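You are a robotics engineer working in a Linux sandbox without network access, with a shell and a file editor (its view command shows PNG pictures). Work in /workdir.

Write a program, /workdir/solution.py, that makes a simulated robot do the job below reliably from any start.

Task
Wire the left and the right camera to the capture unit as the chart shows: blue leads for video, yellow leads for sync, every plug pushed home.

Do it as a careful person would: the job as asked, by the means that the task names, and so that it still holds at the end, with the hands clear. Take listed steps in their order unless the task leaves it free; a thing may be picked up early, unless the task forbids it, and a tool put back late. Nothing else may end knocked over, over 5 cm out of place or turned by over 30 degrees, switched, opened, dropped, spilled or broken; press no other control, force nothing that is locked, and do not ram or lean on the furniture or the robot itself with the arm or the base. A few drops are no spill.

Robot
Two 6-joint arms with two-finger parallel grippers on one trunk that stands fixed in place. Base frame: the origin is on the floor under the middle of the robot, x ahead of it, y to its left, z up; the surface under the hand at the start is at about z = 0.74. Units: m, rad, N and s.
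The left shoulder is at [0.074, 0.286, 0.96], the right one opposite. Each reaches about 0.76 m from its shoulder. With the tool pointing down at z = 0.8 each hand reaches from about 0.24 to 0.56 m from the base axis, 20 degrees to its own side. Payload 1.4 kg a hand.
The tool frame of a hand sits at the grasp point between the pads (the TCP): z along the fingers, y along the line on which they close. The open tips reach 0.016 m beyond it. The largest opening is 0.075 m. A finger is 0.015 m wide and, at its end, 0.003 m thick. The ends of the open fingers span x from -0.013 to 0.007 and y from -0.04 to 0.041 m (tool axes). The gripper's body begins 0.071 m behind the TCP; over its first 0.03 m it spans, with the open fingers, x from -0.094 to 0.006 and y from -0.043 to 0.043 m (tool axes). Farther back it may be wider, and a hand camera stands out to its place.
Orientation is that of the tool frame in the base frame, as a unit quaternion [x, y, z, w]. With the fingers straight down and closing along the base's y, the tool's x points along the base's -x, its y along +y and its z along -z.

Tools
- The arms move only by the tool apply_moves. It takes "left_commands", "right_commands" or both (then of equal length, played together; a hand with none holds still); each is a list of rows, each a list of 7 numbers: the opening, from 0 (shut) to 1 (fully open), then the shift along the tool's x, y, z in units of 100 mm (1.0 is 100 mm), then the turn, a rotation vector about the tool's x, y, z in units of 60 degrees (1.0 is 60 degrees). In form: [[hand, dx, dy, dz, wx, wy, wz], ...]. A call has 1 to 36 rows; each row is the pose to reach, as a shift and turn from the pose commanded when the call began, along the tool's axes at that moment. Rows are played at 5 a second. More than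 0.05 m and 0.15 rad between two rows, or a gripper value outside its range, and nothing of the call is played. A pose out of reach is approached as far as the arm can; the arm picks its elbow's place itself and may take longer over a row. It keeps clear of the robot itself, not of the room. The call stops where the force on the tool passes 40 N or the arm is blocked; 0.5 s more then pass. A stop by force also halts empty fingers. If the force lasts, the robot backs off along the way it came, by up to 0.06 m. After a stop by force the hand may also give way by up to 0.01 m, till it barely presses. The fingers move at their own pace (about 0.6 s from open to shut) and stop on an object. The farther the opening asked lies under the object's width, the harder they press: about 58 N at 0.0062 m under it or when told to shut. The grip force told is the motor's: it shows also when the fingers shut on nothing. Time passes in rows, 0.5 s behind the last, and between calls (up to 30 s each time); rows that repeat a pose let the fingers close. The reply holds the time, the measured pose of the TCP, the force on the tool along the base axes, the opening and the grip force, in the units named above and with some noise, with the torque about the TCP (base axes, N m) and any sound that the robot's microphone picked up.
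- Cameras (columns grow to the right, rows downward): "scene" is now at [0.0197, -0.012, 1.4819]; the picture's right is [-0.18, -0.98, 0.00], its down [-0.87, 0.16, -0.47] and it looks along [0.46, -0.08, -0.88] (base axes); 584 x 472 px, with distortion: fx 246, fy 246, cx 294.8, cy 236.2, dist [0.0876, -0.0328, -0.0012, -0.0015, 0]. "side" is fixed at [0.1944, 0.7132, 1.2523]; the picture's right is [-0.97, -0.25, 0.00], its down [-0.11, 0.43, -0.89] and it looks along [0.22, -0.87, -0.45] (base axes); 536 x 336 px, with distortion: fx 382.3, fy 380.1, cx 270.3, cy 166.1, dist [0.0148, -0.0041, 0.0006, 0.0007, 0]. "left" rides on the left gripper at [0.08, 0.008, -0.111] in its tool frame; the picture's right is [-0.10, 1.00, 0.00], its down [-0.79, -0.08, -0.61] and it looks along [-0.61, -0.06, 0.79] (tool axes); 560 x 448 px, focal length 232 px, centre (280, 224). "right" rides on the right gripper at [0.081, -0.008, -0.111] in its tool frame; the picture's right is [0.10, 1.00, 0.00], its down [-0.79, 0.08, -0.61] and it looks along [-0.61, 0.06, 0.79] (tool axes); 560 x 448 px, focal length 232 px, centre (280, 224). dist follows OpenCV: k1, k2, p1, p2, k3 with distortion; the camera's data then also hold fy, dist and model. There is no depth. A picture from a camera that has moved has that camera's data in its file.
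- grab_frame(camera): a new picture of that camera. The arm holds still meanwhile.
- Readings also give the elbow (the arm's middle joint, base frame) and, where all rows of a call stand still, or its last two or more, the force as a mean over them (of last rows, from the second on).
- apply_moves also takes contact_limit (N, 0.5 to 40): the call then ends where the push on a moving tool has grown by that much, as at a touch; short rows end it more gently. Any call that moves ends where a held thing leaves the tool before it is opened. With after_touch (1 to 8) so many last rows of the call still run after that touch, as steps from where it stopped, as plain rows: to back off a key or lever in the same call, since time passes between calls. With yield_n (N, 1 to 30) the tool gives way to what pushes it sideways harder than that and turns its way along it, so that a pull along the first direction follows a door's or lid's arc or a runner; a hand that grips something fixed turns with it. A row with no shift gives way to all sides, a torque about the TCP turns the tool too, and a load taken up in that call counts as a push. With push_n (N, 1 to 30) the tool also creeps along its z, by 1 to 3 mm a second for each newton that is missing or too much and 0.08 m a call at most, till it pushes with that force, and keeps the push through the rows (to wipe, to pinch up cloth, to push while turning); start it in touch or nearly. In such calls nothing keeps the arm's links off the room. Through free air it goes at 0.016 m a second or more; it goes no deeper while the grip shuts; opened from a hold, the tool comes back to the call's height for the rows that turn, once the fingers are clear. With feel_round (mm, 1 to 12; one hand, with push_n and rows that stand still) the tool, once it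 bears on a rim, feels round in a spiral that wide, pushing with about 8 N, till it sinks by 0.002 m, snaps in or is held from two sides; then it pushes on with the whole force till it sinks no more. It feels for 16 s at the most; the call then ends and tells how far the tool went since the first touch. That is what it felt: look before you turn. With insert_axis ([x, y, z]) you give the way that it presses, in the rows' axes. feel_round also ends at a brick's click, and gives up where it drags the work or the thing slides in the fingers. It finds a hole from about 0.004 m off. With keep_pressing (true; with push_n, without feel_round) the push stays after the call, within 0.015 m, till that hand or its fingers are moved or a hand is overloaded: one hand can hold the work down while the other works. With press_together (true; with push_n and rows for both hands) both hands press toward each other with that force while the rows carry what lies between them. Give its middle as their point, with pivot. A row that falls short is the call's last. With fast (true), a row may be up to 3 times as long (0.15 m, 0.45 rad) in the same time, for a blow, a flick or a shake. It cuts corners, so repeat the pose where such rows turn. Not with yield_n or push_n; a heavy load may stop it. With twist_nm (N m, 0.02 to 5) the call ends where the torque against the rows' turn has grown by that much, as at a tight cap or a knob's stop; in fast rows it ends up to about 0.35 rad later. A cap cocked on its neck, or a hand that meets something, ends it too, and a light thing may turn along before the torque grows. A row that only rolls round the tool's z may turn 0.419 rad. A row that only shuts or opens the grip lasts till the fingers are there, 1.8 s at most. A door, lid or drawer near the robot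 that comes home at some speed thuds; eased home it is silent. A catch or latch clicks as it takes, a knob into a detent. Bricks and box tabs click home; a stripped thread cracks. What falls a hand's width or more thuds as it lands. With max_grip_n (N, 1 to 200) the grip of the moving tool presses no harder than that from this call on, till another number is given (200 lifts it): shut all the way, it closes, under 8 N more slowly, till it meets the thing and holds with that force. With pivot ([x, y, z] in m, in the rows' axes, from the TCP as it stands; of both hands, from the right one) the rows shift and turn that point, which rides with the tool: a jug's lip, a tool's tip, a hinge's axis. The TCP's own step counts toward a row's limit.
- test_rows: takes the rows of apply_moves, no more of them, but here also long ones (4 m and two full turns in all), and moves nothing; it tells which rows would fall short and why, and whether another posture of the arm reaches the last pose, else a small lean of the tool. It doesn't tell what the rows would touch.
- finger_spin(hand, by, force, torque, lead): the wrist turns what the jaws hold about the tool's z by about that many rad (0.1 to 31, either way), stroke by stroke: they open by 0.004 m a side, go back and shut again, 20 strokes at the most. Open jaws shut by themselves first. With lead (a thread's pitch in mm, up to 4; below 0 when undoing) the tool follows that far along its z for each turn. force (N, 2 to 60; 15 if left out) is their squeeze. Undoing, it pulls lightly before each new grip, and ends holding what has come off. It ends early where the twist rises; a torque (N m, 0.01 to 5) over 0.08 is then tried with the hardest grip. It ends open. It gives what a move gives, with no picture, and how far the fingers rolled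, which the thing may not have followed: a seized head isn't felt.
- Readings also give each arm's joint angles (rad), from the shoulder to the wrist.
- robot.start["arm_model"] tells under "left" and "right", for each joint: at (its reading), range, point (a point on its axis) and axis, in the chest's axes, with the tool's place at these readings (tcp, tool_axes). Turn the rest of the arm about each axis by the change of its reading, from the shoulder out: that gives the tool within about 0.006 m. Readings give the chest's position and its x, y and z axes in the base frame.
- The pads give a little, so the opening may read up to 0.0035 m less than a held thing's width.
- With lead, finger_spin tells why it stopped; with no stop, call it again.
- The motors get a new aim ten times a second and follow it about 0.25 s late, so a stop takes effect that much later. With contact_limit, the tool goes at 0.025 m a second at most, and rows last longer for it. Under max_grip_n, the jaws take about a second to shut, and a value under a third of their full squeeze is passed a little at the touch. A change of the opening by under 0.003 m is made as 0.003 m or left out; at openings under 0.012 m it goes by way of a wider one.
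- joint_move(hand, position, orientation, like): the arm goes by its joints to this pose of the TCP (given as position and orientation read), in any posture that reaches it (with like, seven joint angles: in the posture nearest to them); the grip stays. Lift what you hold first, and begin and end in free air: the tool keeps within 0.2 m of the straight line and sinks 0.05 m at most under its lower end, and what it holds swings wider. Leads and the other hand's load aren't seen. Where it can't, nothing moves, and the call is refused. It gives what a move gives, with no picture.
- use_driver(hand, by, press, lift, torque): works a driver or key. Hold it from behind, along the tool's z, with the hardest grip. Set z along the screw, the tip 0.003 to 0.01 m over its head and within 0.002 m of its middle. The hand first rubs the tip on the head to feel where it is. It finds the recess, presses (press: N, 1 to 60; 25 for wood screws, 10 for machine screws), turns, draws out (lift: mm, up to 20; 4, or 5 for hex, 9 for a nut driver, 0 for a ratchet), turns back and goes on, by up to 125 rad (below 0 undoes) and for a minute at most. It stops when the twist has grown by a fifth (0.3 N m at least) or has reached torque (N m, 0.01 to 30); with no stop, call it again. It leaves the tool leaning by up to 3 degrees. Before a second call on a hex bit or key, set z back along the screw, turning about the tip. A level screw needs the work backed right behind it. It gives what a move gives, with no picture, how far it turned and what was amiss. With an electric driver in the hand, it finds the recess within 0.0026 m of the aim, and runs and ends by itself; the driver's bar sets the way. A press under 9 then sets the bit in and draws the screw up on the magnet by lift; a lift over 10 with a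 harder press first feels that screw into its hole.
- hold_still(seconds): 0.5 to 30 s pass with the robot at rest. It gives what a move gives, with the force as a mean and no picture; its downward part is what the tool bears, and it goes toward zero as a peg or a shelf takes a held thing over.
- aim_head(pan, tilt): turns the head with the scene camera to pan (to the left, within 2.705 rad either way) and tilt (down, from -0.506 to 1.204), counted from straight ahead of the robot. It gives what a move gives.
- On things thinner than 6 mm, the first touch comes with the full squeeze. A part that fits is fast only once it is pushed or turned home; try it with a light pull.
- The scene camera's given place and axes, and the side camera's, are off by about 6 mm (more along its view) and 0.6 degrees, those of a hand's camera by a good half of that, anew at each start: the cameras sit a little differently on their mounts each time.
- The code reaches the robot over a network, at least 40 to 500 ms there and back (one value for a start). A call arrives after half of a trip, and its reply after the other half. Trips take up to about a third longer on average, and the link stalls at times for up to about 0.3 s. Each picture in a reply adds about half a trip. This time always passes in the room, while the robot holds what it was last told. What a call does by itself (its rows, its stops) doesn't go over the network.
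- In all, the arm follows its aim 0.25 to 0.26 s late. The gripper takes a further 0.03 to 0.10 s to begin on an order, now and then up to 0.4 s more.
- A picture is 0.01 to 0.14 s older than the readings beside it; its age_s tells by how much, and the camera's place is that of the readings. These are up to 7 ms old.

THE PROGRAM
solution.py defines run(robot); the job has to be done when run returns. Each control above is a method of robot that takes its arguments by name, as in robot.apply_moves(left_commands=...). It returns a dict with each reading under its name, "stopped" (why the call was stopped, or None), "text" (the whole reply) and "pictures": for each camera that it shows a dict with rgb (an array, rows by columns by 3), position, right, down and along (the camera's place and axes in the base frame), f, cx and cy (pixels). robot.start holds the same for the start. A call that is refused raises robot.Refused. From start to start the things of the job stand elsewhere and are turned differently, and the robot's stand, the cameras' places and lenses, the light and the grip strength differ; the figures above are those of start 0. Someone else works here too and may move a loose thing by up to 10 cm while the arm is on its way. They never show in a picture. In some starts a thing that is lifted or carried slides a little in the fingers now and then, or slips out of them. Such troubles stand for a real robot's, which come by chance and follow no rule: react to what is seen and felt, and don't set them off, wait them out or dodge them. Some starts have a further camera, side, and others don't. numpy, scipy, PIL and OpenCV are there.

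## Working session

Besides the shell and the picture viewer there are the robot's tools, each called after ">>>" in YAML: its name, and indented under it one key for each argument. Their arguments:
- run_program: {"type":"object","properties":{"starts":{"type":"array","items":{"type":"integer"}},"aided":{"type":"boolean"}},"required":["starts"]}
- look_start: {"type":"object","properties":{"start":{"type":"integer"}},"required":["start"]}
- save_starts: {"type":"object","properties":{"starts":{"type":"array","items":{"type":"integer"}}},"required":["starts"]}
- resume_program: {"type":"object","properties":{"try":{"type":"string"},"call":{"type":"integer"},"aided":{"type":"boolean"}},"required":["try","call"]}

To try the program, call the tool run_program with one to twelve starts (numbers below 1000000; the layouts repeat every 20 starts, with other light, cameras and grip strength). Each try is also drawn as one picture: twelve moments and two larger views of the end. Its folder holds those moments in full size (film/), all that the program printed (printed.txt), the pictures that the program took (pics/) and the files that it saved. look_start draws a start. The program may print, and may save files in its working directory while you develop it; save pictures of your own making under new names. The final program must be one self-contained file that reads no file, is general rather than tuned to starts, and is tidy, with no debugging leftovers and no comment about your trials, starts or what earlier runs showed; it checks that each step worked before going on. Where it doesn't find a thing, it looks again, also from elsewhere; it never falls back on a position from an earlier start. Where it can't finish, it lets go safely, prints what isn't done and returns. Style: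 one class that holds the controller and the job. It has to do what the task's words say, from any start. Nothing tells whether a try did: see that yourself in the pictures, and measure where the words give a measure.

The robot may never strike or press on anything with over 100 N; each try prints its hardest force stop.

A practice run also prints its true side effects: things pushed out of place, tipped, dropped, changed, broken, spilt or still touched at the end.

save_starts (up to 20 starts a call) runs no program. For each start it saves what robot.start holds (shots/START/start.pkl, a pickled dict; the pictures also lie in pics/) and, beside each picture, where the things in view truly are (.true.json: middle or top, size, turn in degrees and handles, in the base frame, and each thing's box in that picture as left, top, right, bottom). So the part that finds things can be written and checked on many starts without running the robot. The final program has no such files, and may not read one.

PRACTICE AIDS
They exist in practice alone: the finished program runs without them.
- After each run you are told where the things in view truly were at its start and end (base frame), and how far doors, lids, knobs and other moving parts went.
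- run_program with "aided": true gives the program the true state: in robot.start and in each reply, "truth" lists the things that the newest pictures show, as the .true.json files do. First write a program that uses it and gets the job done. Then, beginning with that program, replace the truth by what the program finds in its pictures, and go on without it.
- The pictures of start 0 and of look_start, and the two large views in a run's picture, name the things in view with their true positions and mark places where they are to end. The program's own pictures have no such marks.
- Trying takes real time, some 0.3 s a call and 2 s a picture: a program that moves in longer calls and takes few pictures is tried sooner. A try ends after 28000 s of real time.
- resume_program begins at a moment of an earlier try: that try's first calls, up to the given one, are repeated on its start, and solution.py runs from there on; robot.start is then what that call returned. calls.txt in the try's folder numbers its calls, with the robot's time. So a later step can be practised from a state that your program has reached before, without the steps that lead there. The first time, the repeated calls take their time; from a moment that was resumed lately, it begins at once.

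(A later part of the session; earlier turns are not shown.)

```bash
cd /workdir && cat src/p5_grips.py src/p6_motion.py
```

```text
# ---------------------------------------------------------------- grips
# A grip is taken on a spot: a level frame on the table under a plug or a cable, with x along the lead.

LEAN = 35                 # degrees; at this lean the fingers' front edge stands about upright
HOVER = Z * 0.035
GRIPPED_WIDTH = {VIDEO: 0.0152, SYNC: 0.0124}
# Where a plug is aimed, across and up from the socket's middle, try after try.
SEARCH = np.array([(0, 0), (0, 0), (0, 1.8), (0, -1.8), (1.8, 0), (-1.8, 0), (0, 3.5), (0, -3.5)]) / 1000
SOCKETS = [(device, hand, kind) for kind in (VIDEO, SYNC) for hand in HANDS for device in ("camera", "unit")]


def socket_name(socket):
    device, hand, kind = socket
    return f"the {hand} camera's {KIND_NAME[kind]} socket" + (" on the unit" if device == "unit" else "")


def plug_spot(plug):
    return level_pose([*carry(plug, -X * 0.015)[:2], TABLE], heading(plug))


def cable_spot(path, index):
    along = path[index - 1] - path[index + 1]
    return level_pose([*path[index, :2], TABLE], np.arctan2(along[1], along[0]))


def grip_pose(spot, turn=0, lean=LEAN):
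    """The hand astride a spot, turned from it by so many degrees, with its fingertips on the table."""
    return spot @ level_pose(0, np.radians(turn)) @ hand_pose(-X * 0.006, 0, np.radians(lean)) @ frame(-FINGER_TIP)


USUAL_HOLD = inverse(grip_pose(plug_spot(np.eye(4)))) @ frame(Z * (TABLE + PLUG_HEIGHT))


def hand_points(opening):
    """Points on the outside of the fingers, the gripper's body and the camera, in the tool's frame."""
    fingers = [(x, side * (opening / 2 + np.interp(-z, -FINGER_BACK[:, 2], FINGER_BACK[:, 1])), z)
               for z in np.linspace(0.016, -0.062, 7) for side in (1, -1)
               for x in np.linspace(np.interp(-z, -FINGER_FRONT[:, 2], FINGER_FRONT[:, 0]), 0.006, 4)]
    body = [(x, y, -0.071) for x in np.linspace(-0.094, 0.006, 7) for y in np.linspace(-0.043, 0.043, 7)]
    return np.vstack([fingers, body, box_corners([[0.06, -0.028, -0.13], [0.10, 0.028, -0.095]])])


def lead_points(lead):
    """Rows of x, y and radius of discs that cover a lead as seen from above."""
    cable = np.vstack([lead.path, (lead.path[1:] + lead.path[:-1]) / 2])
    plugs = np.vstack([carry(end.pose, np.outer([-0.022, -0.014, -0.006, 0.005], X)) for end in lead.ends])
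    return np.vstack([np.c_[cable[:, :2], np.full(len(cable), CABLE_RADIUS)],
                      np.c_[plugs[:, :2], np.full(len(plugs), 0.008)]])


def finger_room(spot, turn, opening, clutter):
    """How far the place that the fingertips sweep is from the nearest disc."""
    place = (clutter[:, :2] - spot[:2, 3]) @ (spot @ level_pose(0, np.radians(turn)))[:2, :2] + [0.002, 0]
    outside = np.maximum(np.abs(place) - [0.010, opening / 2 + 0.004], 0)
    return np.min(np.linalg.norm(outside, axis=1) - clutter[:, 2], initial=1.0)


def path_from(lead, end):
    return lead.path if end is lead.ends[0] else lead.path[::-1]


# ---------------------------------------------------------------- the job

TRAVEL_HEIGHT = TABLE + 0.135
ROW_UNITS = np.r_[[0.1] * 3, [np.pi / 3] * 3]


class Setback(Exception):
    """A step did not work; the job goes on from a fresh look."""


class Wiring:
    """The controller of both arms and the job that they do."""

    def __init__(self, robot):
        self.robot = robot
        self.arms = {hand: new_arm(robot.start, hand) for hand in HANDS}
        self.rig = None
        self.leads = []
        self.seated = set()       # the sockets whose plug is home
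        self.failed = []          # the grips that led to a setback
        self.grip = None          # the grip in use
        self.snapped = False

    # ------------------------------------------------------------ moving

    def note(self, reply):
        for hand, arm in self.arms.items():
            read = frame(reply[hand + "_position"], quaternion_axes(reply[hand + "_orientation"]))
            note_joints(arm, np.array(reply[hand + "_joint angles"])[MOVING_JOINTS], read)
            arm.width, arm.force = reply[hand + "_grip_width"], np.array(reply[hand + "_contact_force"])
        self.snapped |= "snap" in str(reply.get("heard"))
        return reply

    def anchor(self, arm):
        """Make the commanded pose known: it becomes the pose that the motors have."""
        aim = np.clip(arm.q, arm.limits[:, 0] + 0.01, arm.limits[:, 1] - 0.01)
        pose = forward(arm, aim)[0]
        turn = rotation_vector(pose[:3, :3] @ rotation(Y * np.pi))
        angle = np.linalg.norm(turn)
        (x, y, z), w = turn * np.sinc(angle / 2 / np.pi) / 2, np.cos(angle / 2)
        arm.aim = aim
        with suppress(self.robot.Refused):
            self.note(self.robot.joint_move(hand=arm.hand, position=pose[:3, 3].tolist(), orientation=[-z, w, x, -y],
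                                            like=np.insert(aim, 2, 0.0).tolist()))

    def play(self, arm, aims, pace=0.04):
        """Send the motors' aim through these joint angles; tells whether it got to the end."""
        path = [arm.aim]
        for aim in aims:
            aim = np.clip(aim, arm.limits[:, 0] + 0.002, arm.limits[:, 1] - 0.002)
            speeds = np.array([forward(arm, q)[1] @ (aim - path[-1]) for q in np.linspace(path[-1], aim, 5)])
            rows = max(np.linalg.norm(speeds[:, :3], axis=1).max() / pace,
                       np.linalg.norm(speeds[:, 3:], axis=1).max() / 0.135)
            path += list(np.linspace(path[-1], aim, int(rows) + 2)[1:])
        path = path[1:]
        while path:
            back = inverse(forward(arm, arm.aim)[0])
            steps = [untwist(back @ forward(arm, q)[0]) for q in path[:36]]
            count = next((i for i, step in enumerate(steps) if np.linalg.norm(step[3:]) > 1.6), len(steps))
            rows = [[arm.opening, *(step / ROW_UNITS).tolist()] for step in steps[:count]]
            reply = self.note(self.robot.apply_moves(**{arm.hand + "_commands": rows}))
            if reply["stopped"] or "out of reach" in reply["text"] or np.abs(arm.q - path[count - 1]).max() > 0.25:
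                for each in self.arms.values():     # a stop resets the commands of both arms
                    self.anchor(each)
                return False
            arm.aim, path = path[count - 1], path[count:]
        return True

    def aim_for(self, arm, q, way):
        """The aim that draws the links to q when they come there this way."""
        return q + np.where(way > 0, arm.trail[1] + BACKLASH, arm.trail[0] - BACKLASH)

    def joints_for(self, arm, pose, near=None):
        q = solve_joints(arm, pose, near)
        if joint_margin(arm, q) < 0:
            raise Setback(f"a pose is out of the {arm.hand} arm's reach")
        return q

    def follow(self, arm, path, pace=0.04, rest=3):
        """Draw the links through these joint angles."""
        aims, last, way = [arm.aim], arm.q - arm.slack, np.zeros(6)
        for q in path:
            moves = np.abs(q - last) > 0.0007
            way = np.where(moves, q - last, way)
            aims.append(np.where(moves, self.aim_for(arm, q, way), aims[-1]))
            last = np.where(moves, q, last)
        if not self.play(arm, aims[1:] + aims[-1:] * rest, pace):
            raise Setback(f"the {arm.hand} arm was stopped")
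        return way

    def line(self, arm, pose, step=0.02):
        """Joint angles along the straight way from here to this pose."""
        start, path = true_tool(arm), [arm.q - arm.slack]
        gap = pose_gap(start, pose)
        for part in np.linspace(0, 1, int(np.linalg.norm(gap[:3]) / step) + 2)[1:]:
            between = frame(start[:3, 3] + part * gap[:3], rotation(part * gap[3:]) @ start[:3, :3])
            path.append(self.joints_for(arm, between, path[-1]))
        return path[1:]

    def glide(self, arm, pose):
        self.follow(arm, self.line(arm, pose), 0.025)

    def creep(self, arm, pose, step, learn=False):
        """One slow, even stroke: the sticky joints land better so than after small corrections."""
        before = arm.q
        way = self.follow(arm, self.line(arm, pose, step), 0.012)
        for row, sign in enumerate((-1, 1) if learn else ()):
            trail = sign * np.clip(sign * (arm.aim - arm.q), 0.1 * STICTION, STICTION + 0.015)
            drawn = (sign * way > 0) & (sign * (arm.q - before) > 0.008)
            arm.trail[row] += 0.5 * drawn * (trail - arm.trail[row])

    def travel(self, arm, pose):
        """Go to a pose by way of a height that is clear of everything."""
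        def raised(q):
            for height in TRAVEL_HEIGHT - np.array([0, 0.02, 0.04]):
                tool = true_tool(arm, q)
                high = solve_joints(arm, shifted(tool, Z * max(0.0, height - tool[2, 3])), q)
                if joint_margin(arm, high) >= 0:
                    return high
            return q
        arm.trim = np.eye(4)
        goal = self.joints_for(arm, pose)
        up, over = raised(arm.q), raised(goal)
        self.follow(arm, [up, up, *map(raised, np.linspace(up, over, 4)[1:-1]), over, over, goal])

    def press(self, arm, goal, point, force):
        """Push for a moment toward a pose; each joint is aimed as far beyond it as its share of the force needs."""
        jacobian, tool = true_jacobian(arm), true_tool(arm)
        q = self.joints_for(arm, goal, arm.q)
        aim = self.aim_for(arm, q, np.linalg.solve(jacobian, np.r_[force, 0, 0, 0]))
        torques = jacobian.T @ np.r_[force, np.cross(point - tool[:3, 3], force)]
        self.play(arm, [aim + torques / STIFFNESS] * 3 + [aim] * 2, 0.045)

    def set_opening(self, arm, width):
        arm.opening = float(np.clip(width / FULL_OPENING, 0, 1))
        self.play(arm, [arm.aim] * 3)

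    def park(self, arm):
        arm.opening = 1.0
        self.view_pose(arm, (0.27, 0.44, 0.97), 0, 30)

    # ------------------------------------------------------------ looking

    def look(self, arm):
        picture = self.robot.grab_frame(camera=arm.hand)["pictures"][arm.hand]
        view = new_view(picture, arm.gains)
        view.pose, view.hidden = true_camera(arm), grown(gripper_mask(view, arm.mount, arm.width), 4)
        view.colours = lead_colours(view)
        return view

    def measure_mount(self, arm, picture):
        """Find how the camera sits on the hand from the outline of the open fingers."""
        view = new_view(picture)
        fit = fit_outline(view, edges_outline(view, finger_edges(arm.width)), inverse(nominal_mount(arm.hand)),
                          spread(0.003, 0.35), [10, 8, 5, 3, 2, 2])
        if fit.share > 0.5:
            arm.mount = inverse(fit.pose)
        view.pose, view.hidden = true_camera(arm), grown(gripper_mask(view, arm.mount, arm.width), 8)
        arm.gains = colour_gains(view)
        return fit.share > 0.5

    def search_rig(self, view):
        """Where the rig seems to stand in this picture, found without knowing it beforehand."""
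        for roll, pitch in ((0, 0), (1, 0), (-1, 0), (0, 1), (0, -1), (1, 1), (1, -1), (-1, 1), (-1, -1)):
            fits = [(fit_rig(view, guess, spread(0.01, 4), [6, 5, 3, 2, 2]), guess)
                    for guess in rig_guesses(view, np.radians([5.0 * roll, 5.0 * pitch, 0]), 4)]
            fit, guess = max(fits, key=lambda pair: pair[0].hits)
            if fit.hits > 150 and fit.share > 0.65:
                return view.pose @ fit.pose @ inverse(view.pose) @ guess
        return None

    def sight_rig(self, arm, view, start=np.zeros(6)):
        """Correct the arm's model, and the picture's pose, by the rig as the picture shows it."""
        covariance = camera_covariance(arm)
        blur = view.f * np.sqrt(np.trace(covariance[:3, :3]) / 0.2 ** 2 + np.trace(covariance[3:, 3:]))
        fit = fit_rig(view, self.rig, 2 * covariance, [int(np.clip(2 * blur, 3, 6)), 3, 2, 2], start)
        if fit.hits < 25 or fit.share < 0.45:
            return False
        view.pose = view.pose @ inverse(fit.pose)
        calibrate(arm, view.pose, fit.information)
        return True

    def view_pose(self, arm, place, lean, yaw=0.0):
        """Go to a pose that is given for the left arm, and mirrored for the right."""
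        self.travel(arm, hand_pose(np.multiply(place, [1, SIDE[arm.hand], 1]), np.radians(yaw) * SIDE[arm.hand],
                                   np.radians(lean)))

    def view_from(self, arm, place, lean, yaw=0.0):
        self.view_pose(arm, place, lean, yaw)
        return self.look(arm)

    def find_rig(self, arm):
        """Find the rig with this arm's camera and calibrate the arm on it."""
        for place, lean in (((0.42, 0.20, 0.98), 15), ((0.40, 0.16, 0.94), 30), ((0.36, 0.26, 1.02), 20)):
            view = self.view_from(arm, place, lean)
            seen = self.search_rig(view)
            if seen is not None:
                if self.rig is None:
                    self.rig = level_pose([*seen[:2, 3], TABLE], heading(seen))
                if self.sight_rig(arm, view, untwist(inverse(view.pose) @ seen @ inverse(self.rig) @ view.pose)):
                    return
        raise Setback(f"the {arm.hand} camera does not find the capture unit")

    def get_ready(self):
        for arm in self.arms.values():
            self.anchor(arm)
            self.measure_mount(arm, self.robot.start["pictures"][arm.hand])
        inner_first = sorted(self.arms.values(), key=lambda arm: SIDE[arm.hand] * arm.tool[1, 3])
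        for arm in inner_first:
            self.view_pose(arm, (0.30, 0.30, 0.99), 0)
        for arm in inner_first:
            self.find_rig(arm)
            self.sight_rig(arm, self.view_from(arm, (0.42, 0.20, 0.86), 35, -15))
            self.sight_rig(arm, self.view_from(arm, (0.36, 0.25, 0.88), 25, 45))
            self.view_pose(arm, (0.30, 0.30, 0.99), 0)

    def socket_pose(self, socket):
        return self.rig @ frame(socket_place(*socket))

    def survey(self):
        """Look the table over from four places, and find the leads on it."""
        views = []
        for arm in self.arms.values():
            arm.opening = 1.0
            for place, lean in (((0.42, 0.20, 0.98), 15), ((0.30, 0.24, 0.99), 0)):
                views.append(self.view_from(arm, place, lean))
                self.sight_rig(arm, views[-1])
        for view in views:
            for box in RIG_BOXES:
                mask = np.zeros_like(view.hidden)
                fill_hull(mask, pixels(view, carry(self.rig, box_corners(box))))
                view.hidden |= grown(mask, 2)
        tints = table_map(views, 0.005)
        self.leads = [lead for kind in (VIDEO, SYNC) for lead in find_leads(
            views, tints[kind], kind, {socket: self.socket_pose(socket) for socket in self.seated if socket[2] == kind})]
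```

```bash
cd /workdir && cat src/p7_handling.py src/p8_plan.py src/p9_run.py
```

```text
    # ------------------------------------------------------------ handling the leads

    def hover(self, grip):
        """Bring the hand over its grip, with the other arm out of the way, and look."""
        for arm in self.arms.values():
            if arm is not grip.arm:
                self.park(arm)
        self.grip, grip.arm.opening = grip, grip.opening / FULL_OPENING
        self.travel(grip.arm, shifted(grip.pose, HOVER))
        return self.look(grip.arm)

    def touch_down(self, arm, pose):
        """Lower the fingertips till the table stops them, and take its height from that."""
        for depth in (0.003, 0.006, 0.009):
            self.creep(arm, shifted(pose, -Z * depth), 0.004)
            low = carry(true_tool(arm), FINGER_TIP)[2] - TABLE
            self.trace('touch', depth, pose_gap(pose, true_tool(arm)), arm.force / 1000)
            if low + depth > 0.0025 or arm.force[2] > 9:
                break
        if low > 0.0055:
            raise Setback("the fingers came down on something")
        arm.trim = arm.trim @ inverse(true_camera(arm)) @ shifted(true_camera(arm), -Z * low)
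        return low

    def shut_on(self, arm, width):
        """Close the fingers, and check that they hold something of this width."""
        for _ in range(2):
            self.set_opening(arm, 0)
            self.trace('shut', arm.width)
            if abs(arm.width - width) < 0.0012:
                return
            self.set_opening(arm, self.grip.opening)
        raise Setback("the fingers did not close on the lead as they should")

    def grasp_plug(self, grip, kind, plug):
        """Take hold of a plug on the table; gives its pose in the tool's frame."""
        arm, view = grip.arm, self.hover(grip)
        fits = [fit_plug(view, kind, plug @ frame([x, y, 0]), [0.005, 0.005, 0.001], [2, 2, 6], [8, 5, 3, 2])
                for x, y in product((0, -0.008, 0.008), (0, -0.006, 0.006))]
        fit = max(fits, key=lambda fit: fit.hits * fit.share)
        self.trace('hover', fit.hits, fit.share, untwist(inverse(plug) @ fit.pose))
        if fit.hits < 25 or fit.share < 0.55:
            raise Setback(f"a {KIND_NAME[kind]} plug is no longer where it was seen")
        plug = fit.pose
        for _ in range(3):
            grip.pose = grip_pose(plug_spot(plug), grip.turn, grip.lean)
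            low = self.touch_down(arm, grip.pose)
            sight = plug[:3, 3] - view.pose[:3, 3]
            plug = shifted(plug, sight * (TABLE + PLUG_HEIGHT + low - plug[2, 3]) / sight[2] - Z * low)
            view = self.look(arm)
            fit = fit_plug(view, kind, plug, [0.003, 0.003, 0.0007], [2, 2, 4], [6, 4, 3, 2])
            plug, tool = fit.pose, true_tool(arm)
            miss = pose_gap(grip_pose(plug_spot(plug), grip.turn, grip.lean), tool)[:3] @ plug[:3, :3]
            self.trace('down', fit.hits, fit.share, fit.step, miss)
            if fit.hits < 20 or fit.share < 0.5:
                raise Setback(f"a {KIND_NAME[kind]} plug is not between the fingers")
            if -0.004 < miss[0] < 0.003 and abs(miss[1]) < 0.005:
                break
            self.glide(arm, shifted(tool, Z * 0.02))
        else:
            raise Setback("the fingers do not land on the plug")
        self.shut_on(arm, GRIPPED_WIDTH[kind])
        middle, along = carry(inverse(tool) @ plug, -X * 0.019) * [1, 0, 1], tool[:3, :3].T @ plug[:3, 0] * [1, 0, 1]
        along /= np.linalg.norm(along)
        return frame(middle + 0.019 * along, np.column_stack([along, Y, np.cross(along, Y)]))

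    def grasp_cable(self, grip, kind, spot):
        tint = table_map([self.hover(grip)], CABLE_RADIUS)[kind]
        asides = np.arange(-0.008, 0.0081, 0.001)
        stripe = np.stack(np.meshgrid(np.linspace(-0.012, 0.012, 7), [-0.002, 0, 0.002], [0]), -1).reshape(-1, 3)
        cover = map_values(tint, carry(spot, stripe + np.outer(asides, Y)[:, None])).mean(1)
        self.trace('cable', cover.max(), asides[cover.argmax()])
        if cover.max() < 0.5:
            raise Setback(f"a {KIND_NAME[kind]} cable is no longer where it was seen")
        grip.pose = shifted(grip.pose, spot[:3, 1] * asides[cover.argmax()])
        self.touch_down(grip.arm, grip.pose)
        self.set_opening(grip.arm, 0)
        self.trace('shut', grip.arm.width)
        if not 0.002 < grip.arm.width < 0.008:
            raise Setback("the fingers did not close on the cable")

    def release(self, arm, opening):
        """Open the fingers where they are, and rise."""
        self.play(arm, [arm.q])
        self.set_opening(arm, opening)
        self.glide(arm, shifted(true_tool(arm), Z * 0.04 - X * 0.005))

    def shift(self, grip, goal):
        """Carry what the fingers hold low over the table to this pose of the hand, and leave it there."""
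        arm = grip.arm
        self.glide(arm, shifted(grip.pose, Z * 0.02))
        self.glide(arm, shifted(goal, Z * 0.02))
        self.creep(arm, shifted(goal, Z * 0.001), 0.006)
        self.release(arm, grip.opening)

    def sight_plug(self, arm, kind, held):
        """Look at the rig and at the held plug; gives the plug's pose in the tool's frame."""
        view = self.look(arm)
        if abs(arm.width - GRIPPED_WIDTH[kind]) > 0.002:
            raise Setback("the plug has slipped from the fingers")
        if not self.sight_rig(arm, view):
            raise Setback("the sockets are not in sight")
        view.hidden[:] = 0
        guess = true_tool(arm) @ held
        fit = fit_plug(view, kind, guess, [0.0007, 0.0005, 0.0015], [1, 3, 1], [4, 3, 2, 2])
        self.trace('held', fit.hits, fit.share, fit.step)
        slid = max((fit_plug(view, kind, guess @ twist([x, 0, z, 0, pitch, 0]), [0.003, 0.0005, 0.003], [1, 8, 1], [5, 3, 2, 2])
                    for x, z, pitch in product((-0.004, 0.004), (-0.003, 0.003), (-0.12, 0.12))),
                   key=lambda fit: fit.hits)
        self.trace('slid', slid.hits, slid.share, untwist(inverse(guess) @ slid.pose))
        if slid.hits > 1.25 * fit.hits:
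            fit = slid
        off = untwist(inverse(true_tool(arm) @ USUAL_HOLD) @ fit.pose)
        if fit.hits < 18 or off[0] < -0.006 or abs(off[4]) > 0.25:
            raise Setback("the plug has slid in the fingers")
        return inverse(true_tool(arm)) @ fit.pose

    def insert(self, arm, socket, grasped):
        """Bring the held plug to its socket, find the opening and push the plug home."""
        kind, mouth = socket[2], self.socket_pose(socket)
        inward, held = mouth[:3, 0], grasped

        def hand_at(depth, aside=(0, 0)):
            return mouth @ frame([depth - NOSE_LENGTH, *aside]) @ inverse(held)

        def tip():
            return carry(inverse(mouth) @ true_tool(arm) @ held, X * NOSE_LENGTH)

        self.travel(arm, hand_at(-0.04))
        held = self.sight_plug(arm, kind, grasped)
        drift = np.zeros(2)
        for attempt, aside in enumerate(SEARCH):
            self.creep(arm, hand_at(-0.012, aside - drift), 0.004, learn=attempt == 0)
            held = self.sight_plug(arm, kind, grasped)
            before = tip()
            self.snapped = False
            self.creep(arm, hand_at(0.004, aside - drift), 0.002)
            landed = tip()
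            self.press(arm, carry(held, X * 0.004), 10 * inward)
            self.trace('stroke', aside, before, landed, tip(), arm.force / 1000)
            if tip()[0] < 0.004:
                drift += 0.4 * np.clip(landed[1:] - aside, -0.003, 0.003)
                continue
            for force in (22, 29, 36):
                if not self.snapped:
                    self.press(arm, carry(held, X * 0.004), force * inward)
                    self.trace('push', force, untwist(inverse(mouth) @ true_tool(arm) @ held), self.snapped)
            if self.snapped:
                self.seated.add(socket)
                self.release(arm, 0.027)
                return
            for force in (6, 11, 16):
                if tip()[0] > 0.003:
                    self.play(arm, [arm.q])
                    self.press(arm, carry(held, X * 0.004), -force * inward)
                    self.trace('pull', force, tip())
        self.glide(arm, hand_at(-0.04))
        raise Setback(f"the plug does not go into {socket_name(socket)}")

    def let_go(self):
        """After a setback: lay back what is held where it was taken, and bring the hand up."""
        grip, self.grip = self.grip, None
        if grip is None:
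            return
        self.failed.append(grip.planned)
        arm = grip.arm
        with suppress(Setback):
            if arm.opening == 0 and arm.width > 0.002 and true_tool(arm)[2, 3] > grip.pose[2, 3] + 0.01:
                self.glide(arm, shifted(true_tool(arm), -X * 0.02))
                self.travel(arm, shifted(grip.pose, HOVER))
                self.creep(arm, shifted(grip.pose, Z * 0.003), 0.006)
        with suppress(Setback):
            self.release(arm, grip.opening)

    # ------------------------------------------------------------ choosing what to do

    def reaches(self, arm, pose, margin=0.05):
        return joint_margin(arm, solve_joints(arm, pose)) > margin

    def arms_for(self, socket):
        """The arms that can bring a plug to this socket."""
        mouth = self.socket_pose(socket)
        return [arm for arm in self.arms.values() if all(
            self.reaches(arm, mouth @ frame(X * depth) @ inverse(USUAL_HOLD), 0.1) for depth in (-0.06, 0.005))]

    def hand_room(self, pose, opening):
        """How far the hand is from the rig and from the plugs in it, at this pose and above it."""
        points = carry(inverse(self.rig) @ pose, hand_points(opening))[:, None]
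        boxes = np.array(RIG_BOXES + [socket_place(*socket) + [[-0.045, -0.008, 0], [0, 0.008, 0.007]]
                                      for socket in self.seated])
        outside = np.maximum(np.maximum(boxes[:, 0] - Z - points, points - boxes[:, 1]), 0)
        return np.linalg.norm(outside, axis=2).min()

    def clutter(self, lead):
        return np.vstack([np.zeros((0, 3))] + [lead_points(other) for other in self.leads if other is not lead])

    def grips(self, spot, clutter, arms, turns, leans, openings, spare=0.0):
        """The grips of these sorts that can be taken on a spot, the easiest first."""
        grips = []
        for turn, lean in product(turns, leans):
            pose = grip_pose(spot, turn, lean)
            slant = 0.014 * abs(np.sin(np.radians(turn)))
            opening = next((opening + slant for opening in openings
                            if finger_room(spot, turn, opening + slant, clutter) > 0.002 + spare
                            and self.hand_room(pose, opening + slant) > 0.007 + spare), None)
            failures = sum(np.linalg.norm(pose_gap(pose, other) * [1, 1, 1, 0.06, 0.06, 0.06]) < 0.01
                           for other in self.failed)
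            if opening is not None and failures < 2:
                for arm in arms:
                    if all(self.reaches(arm, shifted(pose, up), 0.05 + 10 * spare) for up in (0, HOVER)):
                        cost = (35 * slant + 0.6 * max(0, -SIDE[arm.hand] * spot[1, 3]) + 0.3 * failures
                                + 15 * (openings[0] + slant - opening) + 0.05 * (abs(turn) > 90) + 0.05 * (lean != LEAN))
                        grips.append(Record(arm=arm, turn=turn, lean=lean, opening=opening, cost=cost,
                                            pose=pose, planned=pose))
        return sorted(grips, key=lambda grip: grip.cost)

    def wishes(self, lead):
        """The loose plugs of a lead, each with a socket that it may go to and a cost."""
        loose = sorted((end for end in lead.ends if not end.socket), key=lambda end: end.pose[1, 3])
        for end in lead.ends:
            if end.socket:
                device, hand, kind = end.socket
                other = ("unit" if device == "camera" else "camera", hand, kind)
                return [(-10.0, end, other) for end in loose if other not in self.seated]
        # The leads nearest to the rig go first, since the loops of the wired ones cover that place.
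        middle, wishes = carry(inverse(self.rig), lead.path).mean(0), []
        for hand in HANDS:
            if all(socket[1:] != (hand, lead.kind) for socket in self.seated):
                inner, outer = loose[::SIDE[hand]]
                cost = -6 * middle[0] - 2 * SIDE[hand] * middle[1]
                wishes += [(cost, outer, ("camera", hand, lead.kind)), (cost + 0.4, inner, ("unit", hand, lead.kind))]
        return wishes

    def slack_left(self, lead, end, index, place):
        """How much cable is left over if this point of it is brought to a place."""
        path = path_from(lead, end)
        if not any(other.socket for other in lead.ends):
            return 1.0
        return (len(path) - 6 - index) * STRIDE - np.linalg.norm(place[:2] - path[-6, :2])

    def plan_restage(self, lead, end, socket):
        """A grip on a plug, and a pose for the hand that leaves the plug easy to take for its socket."""
        spot, clutter, arms = plug_spot(end.pose), self.clutter(lead), self.arms_for(socket)
        width, trunk = GRIPPED_WIDTH[lead.kind], path_from(lead, end)[22]
        grips = self.grips(spot, clutter, self.arms.values(), (0, 180, 15, -15, 165, -165), (LEAN, 10),
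                           (width + 0.016, width + 0.009))[:6]
        steps = np.array(list(product(np.arange(-0.2, 0.21, 0.025), np.arange(-0.2, 0.21, 0.025),
                                      np.radians(np.arange(-60, 61, 15)))))
        efforts = np.linalg.norm(steps * [1, 1, 0.08], axis=1) + np.maximum(-steps[:, 0], 0)
        for effort, (x, y, turn) in sorted(zip(efforts, steps.tolist()) if grips else ()):
            goal = spot @ level_pose((x, y, 0), turn)
            chord = goal[:2, 3] - trunk[:2]
            if (effort < 0.035 or chord @ goal[:2, 0] < 0.75 * np.linalg.norm(chord)
                    or not (0.25 < goal[0, 3] < self.rig[0, 3] - 0.06 and abs(goal[1, 3]) < 0.45)
                    or self.slack_left(lead, end, 0, goal[:3, 3]) < 0.03
                    or not self.grips(goal, clutter, arms, (0,), (LEAN,), (width + 0.016,), spare=0.01)):
                continue
            for grip in grips:
                pose = grip_pose(goal, grip.turn, grip.lean)
                if self.hand_room(pose, grip.opening) > 0.01 and self.reaches(grip.arm, pose):
                    return grip, pose
        return None

    def plan_tug(self, lead, end):
        """A grip on the cable, a spot for it, and a pose for the hand that draws the plug into the open."""
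        path, clutter, plans = path_from(lead, end), self.clutter(lead), []
        for index in range(4, len(path) - 12, 2):
            spot = cable_spot(path, index)
            grip = next(iter(self.grips(spot, clutter, self.arms.values(), (0, 180), (LEAN, 10), (0.026, 0.018))), None)
            if grip is None or path[index, 2] > TABLE + 0.012:
                continue
            for count, angle in product((5, 8, 11, 14), np.radians([0, 30, -30, 60, -60])):
                way = -(spot @ level_pose(0, angle))[:3, 0] * STRIDE
                track = np.vstack([path[:index], path[index] + np.outer(np.arange(count + 2), way)])
                plug = cable_spot(track, count) @ frame(X * (BODY_LENGTH - 0.015))
                room = min(finger_room(plug, 0, 0.03, clutter), self.hand_room(grip_pose(plug), 0.03) - 0.007, 0.015)
                gap = min(self.rig[0, 3] - track[index + count, 0], 0.12)
                if track[index + count, 0] > 0.25 and self.slack_left(lead, end, index, track[index + count]) > 0.02:
                    plans.append((room + 0.1 * gap - 0.0003 * (count + index), grip, spot, shifted(grip.pose, count * way)))
            if len(plans) > 60:
                break
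        return next(((grip, spot, goal) for _, grip, spot, goal in sorted(plans, key=lambda plan: -plan[0])
                     if self.hand_room(goal, grip.opening) > 0.01 and self.reaches(grip.arm, goal)), None)

    def advance(self):
        """Do the most promising thing: put a plug in, or else move one to where that can be done."""
        options = []
        for lead in self.leads:
            width, begun = GRIPPED_WIDTH[lead.kind], any(end.socket for end in lead.ends)
            for cost, end, socket in self.wishes(lead):
                grip = None
                if end.doubt is not None and (lead.lead_by > 8 or not begun):
                    grip = next(iter(self.grips(plug_spot(end.pose), self.clutter(lead), self.arms_for(socket),
                                                (0, 10, -10, 20, -20), (LEAN,), (width + 0.016, width + 0.009))), None)
                options.append((cost + (grip.cost if grip else 0.7), lead, end, socket, grip))
        for _, lead, end, socket, grip in sorted(options, key=lambda option: option[0]):
            if grip:
                self.trace('PLUG IN', socket, grip.arm.hand, grip.turn, grip.opening, end.pose[:3, 3], np.degrees(heading(end.pose)).round())
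                return self.insert(grip.arm, socket, self.grasp_plug(grip, lead.kind, end.pose))
            if end.doubt is not None and (plan := self.plan_restage(lead, end, socket)):
                grip, goal = plan
                self.trace('RESTAGE', socket, grip.arm.hand, grip.turn, grip.lean, end.pose[:3, 3], np.degrees(heading(end.pose)).round(), pose_gap(grip.pose, goal))
                self.grasp_plug(grip, lead.kind, end.pose)
                return self.shift(grip, goal)
            if plan := self.plan_tug(lead, end):
                grip, spot, goal = plan
                self.trace('TUG', socket, grip.arm.hand, grip.turn, grip.lean, end.pose[:3, 3], spot[:3, 3], pose_gap(grip.pose, goal))
                self.grasp_cable(grip, lead.kind, spot)
                return self.shift(grip, goal)
        raise Setback("no plug can be taken as the leads lie")

    def trace(self, *a):
        pass

    def work(self):
        self.get_ready()
        for _ in range(16):
            try:
                self.survey()
                if len(self.seated) == len(SOCKETS):
                    break
                self.advance()
                self.grip = None
            except Setback as setback:
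                print("Setback:", setback)
                self.trace('SETBACK', setback)
                self.let_go()
        for arm in self.arms.values():
            self.park(arm)
        for socket in SOCKETS:
            if socket not in self.seated:
                print("Not done: no plug is home in", socket_name(socket))


def run(robot):
    Wiring(robot).work()
```

```bash
cd /workdir && cat dev/x_lever.py dev/x_job.py dev/hooks.py
```

```text
class Lever(Dev):
    def sight(self, arm, kind, held, shifts, degrees, mouth=None):
        view = self.look(arm)
        if not self.sight_rig(arm, view):
            raise Setback("the sockets are not in sight")
        view.hidden[:] = 0
        guess = true_tool(arm) @ held
        if mouth is not None:
            sight = (guess[:3, 3] - view.pose[:3, 3])
            dx = carry(inverse(mouth) @ guess, X * NOSE_LENGTH)[0]
            guess = shifted(guess, -sight * dx / (sight @ mouth[:3, 0]))
            self.trace('face', np.array([dx]))
        fit = fit_plug(view, kind, guess, shifts, degrees, [5, 3, 2, 2])
        self.trace('held', fit.hits, fit.share, fit.step, untwist(inverse(true_tool(arm) @ USUAL_HOLD) @ fit.pose))
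        return inverse(true_tool(arm)) @ fit.pose

    def insert(self, arm, socket, held):
        kind, mouth = socket[2], self.socket_pose(socket)
        inward = mouth[:3, 0]

        def hand_at(depth, aside=(0, 0)):
            return mouth @ frame([depth - NOSE_LENGTH, *aside]) @ inverse(held)

        def tip():
            return untwist(inverse(mouth) @ true_tool(arm) @ held @ frame(X * NOSE_LENGTH))

        self.travel(arm, hand_at(-0.04, (0, 0.01)))
        order = [0.012, 0.0, 0.006, -0.006, 0.018]
        for n, dz in enumerate(order):
            held = self.sight(arm, kind, held, [0.001, 0.0005, 0.0015], [1, 4, 1])
            for depth in (0.008, 0.016):
                self.creep(arm, hand_at(depth, (0, 0.010)), 0.004)
                self.trace('feel', depth, tip(), arm.force / 1000)
                if tip()[0] < depth - 0.004:
                    break
            held = self.sight(arm, kind, held, [0.0002, 0.0005, 0.0015], [1, 4, 1], mouth)
            for attempt in range(3):
                self.glide(arm, hand_at(-0.03))
                self.creep(arm, hand_at(-0.012), 0.004, learn=True)
                held = self.sight(arm, kind, held, [0.0002, 0.0005, 0.0015], [1, 4, 1])
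                before = tip()
                self.creep(arm, hand_at(0.004), 0.002)
                landed = tip()
                self.snapped = False
                self.press(arm, hand_at(0.008), mouth[:3, 3] + Z * dz, 8 * inward)
                self.trace('stroke', before[:3], landed, tip(), arm.force / 1000)
                if tip()[0] > 0.0015:
                    break
            for force in (12, 16, 20, 24, 29, 35):
                if not self.snapped:
                    self.press(arm, hand_at(0.013), mouth[:3, 3] + Z * dz, force * inward)
                    self.trace('push', 'dz', dz, force, tip(), self.snapped)
            if n == len(order) - 1:
                break
            for force in (8, 14, 20, 26, 32):
                if tip()[0] > 0.003:
                    self.press(arm, hand_at(0.003), mouth[:3, 3] + Z * 0.006, -force * inward)
                    self.trace('pull', force, tip())
            self.glide(arm, hand_at(-0.04, (0, 0.01)))
        self.done = getattr(self, 'done', 0) + 1
        if self.snapped:
            self.seated.add(socket)
        self.release(arm, 0.027)
        self.view_pose(arm, (0.30, 0.24, 0.99), 0)
        if self.done == 2:
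            raise KeyboardInterrupt


def run(robot):
    robot = Logged(robot)
    w = Lever(robot); w.out = open('trace.txt', 'w'); w.states = []
    try:
        w.work()
    except KeyboardInterrupt:
        pass
    finally:
        robot.save(); w.out.close(); pickle.dump(w.states, open('states.pkl', 'wb'))


def draw_survey(w, tints, name):
    im = np.ascontiguousarray(np.clip(np.dstack([tints[VIDEO] * 255, tints[SYNC] * 220 + tints[VIDEO] * 110, tints[SYNC] * 255]) * 0.7, 0, 255).astype(np.uint8))
    mp = lambda p: tuple(((p[:2] - MAP_CORNER) / MAP_STEP).round().astype(int)[::-1].tolist())
    for b in RIG_BOXES:
        cv2.polylines(im, [cv2.convexHull(np.array([mp(p) for p in carry(w.rig, box_corners(b))]))], True, (255, 255, 255), 1)
    for i, L in enumerate(w.leads):
        col = [(0, 0, 255), (0, 255, 0), (255, 0, 255), (255, 255, 255)][i]
        cv2.polylines(im, [np.array([mp(p) for p in L.path])], False, col, 1)
        for e in L.ends:
            P = e.pose
            cv2.arrowedLine(im, mp(P[:3, 3] - P[:3, 0] * .028), mp(P[:3, 3] + P[:3, 0] * .013), col if e.doubt is not None else (128, 128, 128), 1, tipLength=.3)
    cv2.imwrite(name, im[::-1, ::-1][20:265, 40:580])


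_table_map = table_map
def table_map(views, height):
    out = _table_map(views, height)
    if len(views) > 1:
        Dev.tints, Dev.views = out, views
    return out


class Dev(Wiring):
    n = 0

    def trace(self, *a):
        print(len(self.robot.log), *[(x * 1000).round(1) if isinstance(x, np.ndarray) else round(x, 4) if isinstance(x, float) else x for x in a], file=self.out, flush=True)

    def look(self, arm):
        v = Wiring.look(self, arm); v.call = len(self.robot.log) - 1
        return v

    def survey(self):
        Wiring.survey(self)
        self.states.append(dict(call=len(self.robot.log), rig=self.rig, seated=set(self.seated), failed=list(self.failed), arms=copy.deepcopy(self.arms),
                                views=[(v.call, v.pose, np.packbits(v.hidden > 0)) for v in Dev.views]))
        draw_survey(self, Dev.tints, 'map%02d.png' % self.n)
        self.trace('SURVEY', self.n, ' | '.join('%d c%.0f by%.0f %s' % (L.kind, L.cost - sum(e.doubt for e in L.ends if e.socket), L.lead_by, ''.join('S' if e.socket else 'H' if e.doubt is None else 'p' for e in L.ends)) for L in self.leads))
        self.n += 1


import copy
def run(robot):
    robot = Logged(robot)
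    w = Dev(robot); w.out = open('trace.txt', 'w'); w.states = []
    try:
        w.work()
    finally:
        robot.save(); w.out.close(); pickle.dump(w.states, open('states.pkl', 'wb'))
        print('seated', len(w.seated), 'surveys', w.n)


import pickle, time
np.set_printoptions(precision=4, suppress=True, linewidth=200)


class Logged:
    def __init__(s, robot):
        s.r, s.start, s.Refused, s.log = robot, robot.start, robot.Refused, []

    def __getattr__(s, name):
        def call(**kw):
            try:
                reply = getattr(s.r, name)(**kw)
            except s.r.Refused as e:
                s.log.append((name, kw, {'refused': str(e)}))
                raise
            keep = dict(reply)
            if keep.get('pictures'):
                keep['pictures'] = {k: {**p, 'rgb': cv2.imencode('.png', np.asarray(p['rgb']))[1]} for k, p in keep['pictures'].items()}
            s.log.append((name, kw, keep))
            return reply
        return call

    def save(s):
        pickle.dump((dict(s.start), s.log), open('log.pkl', 'wb'))
```

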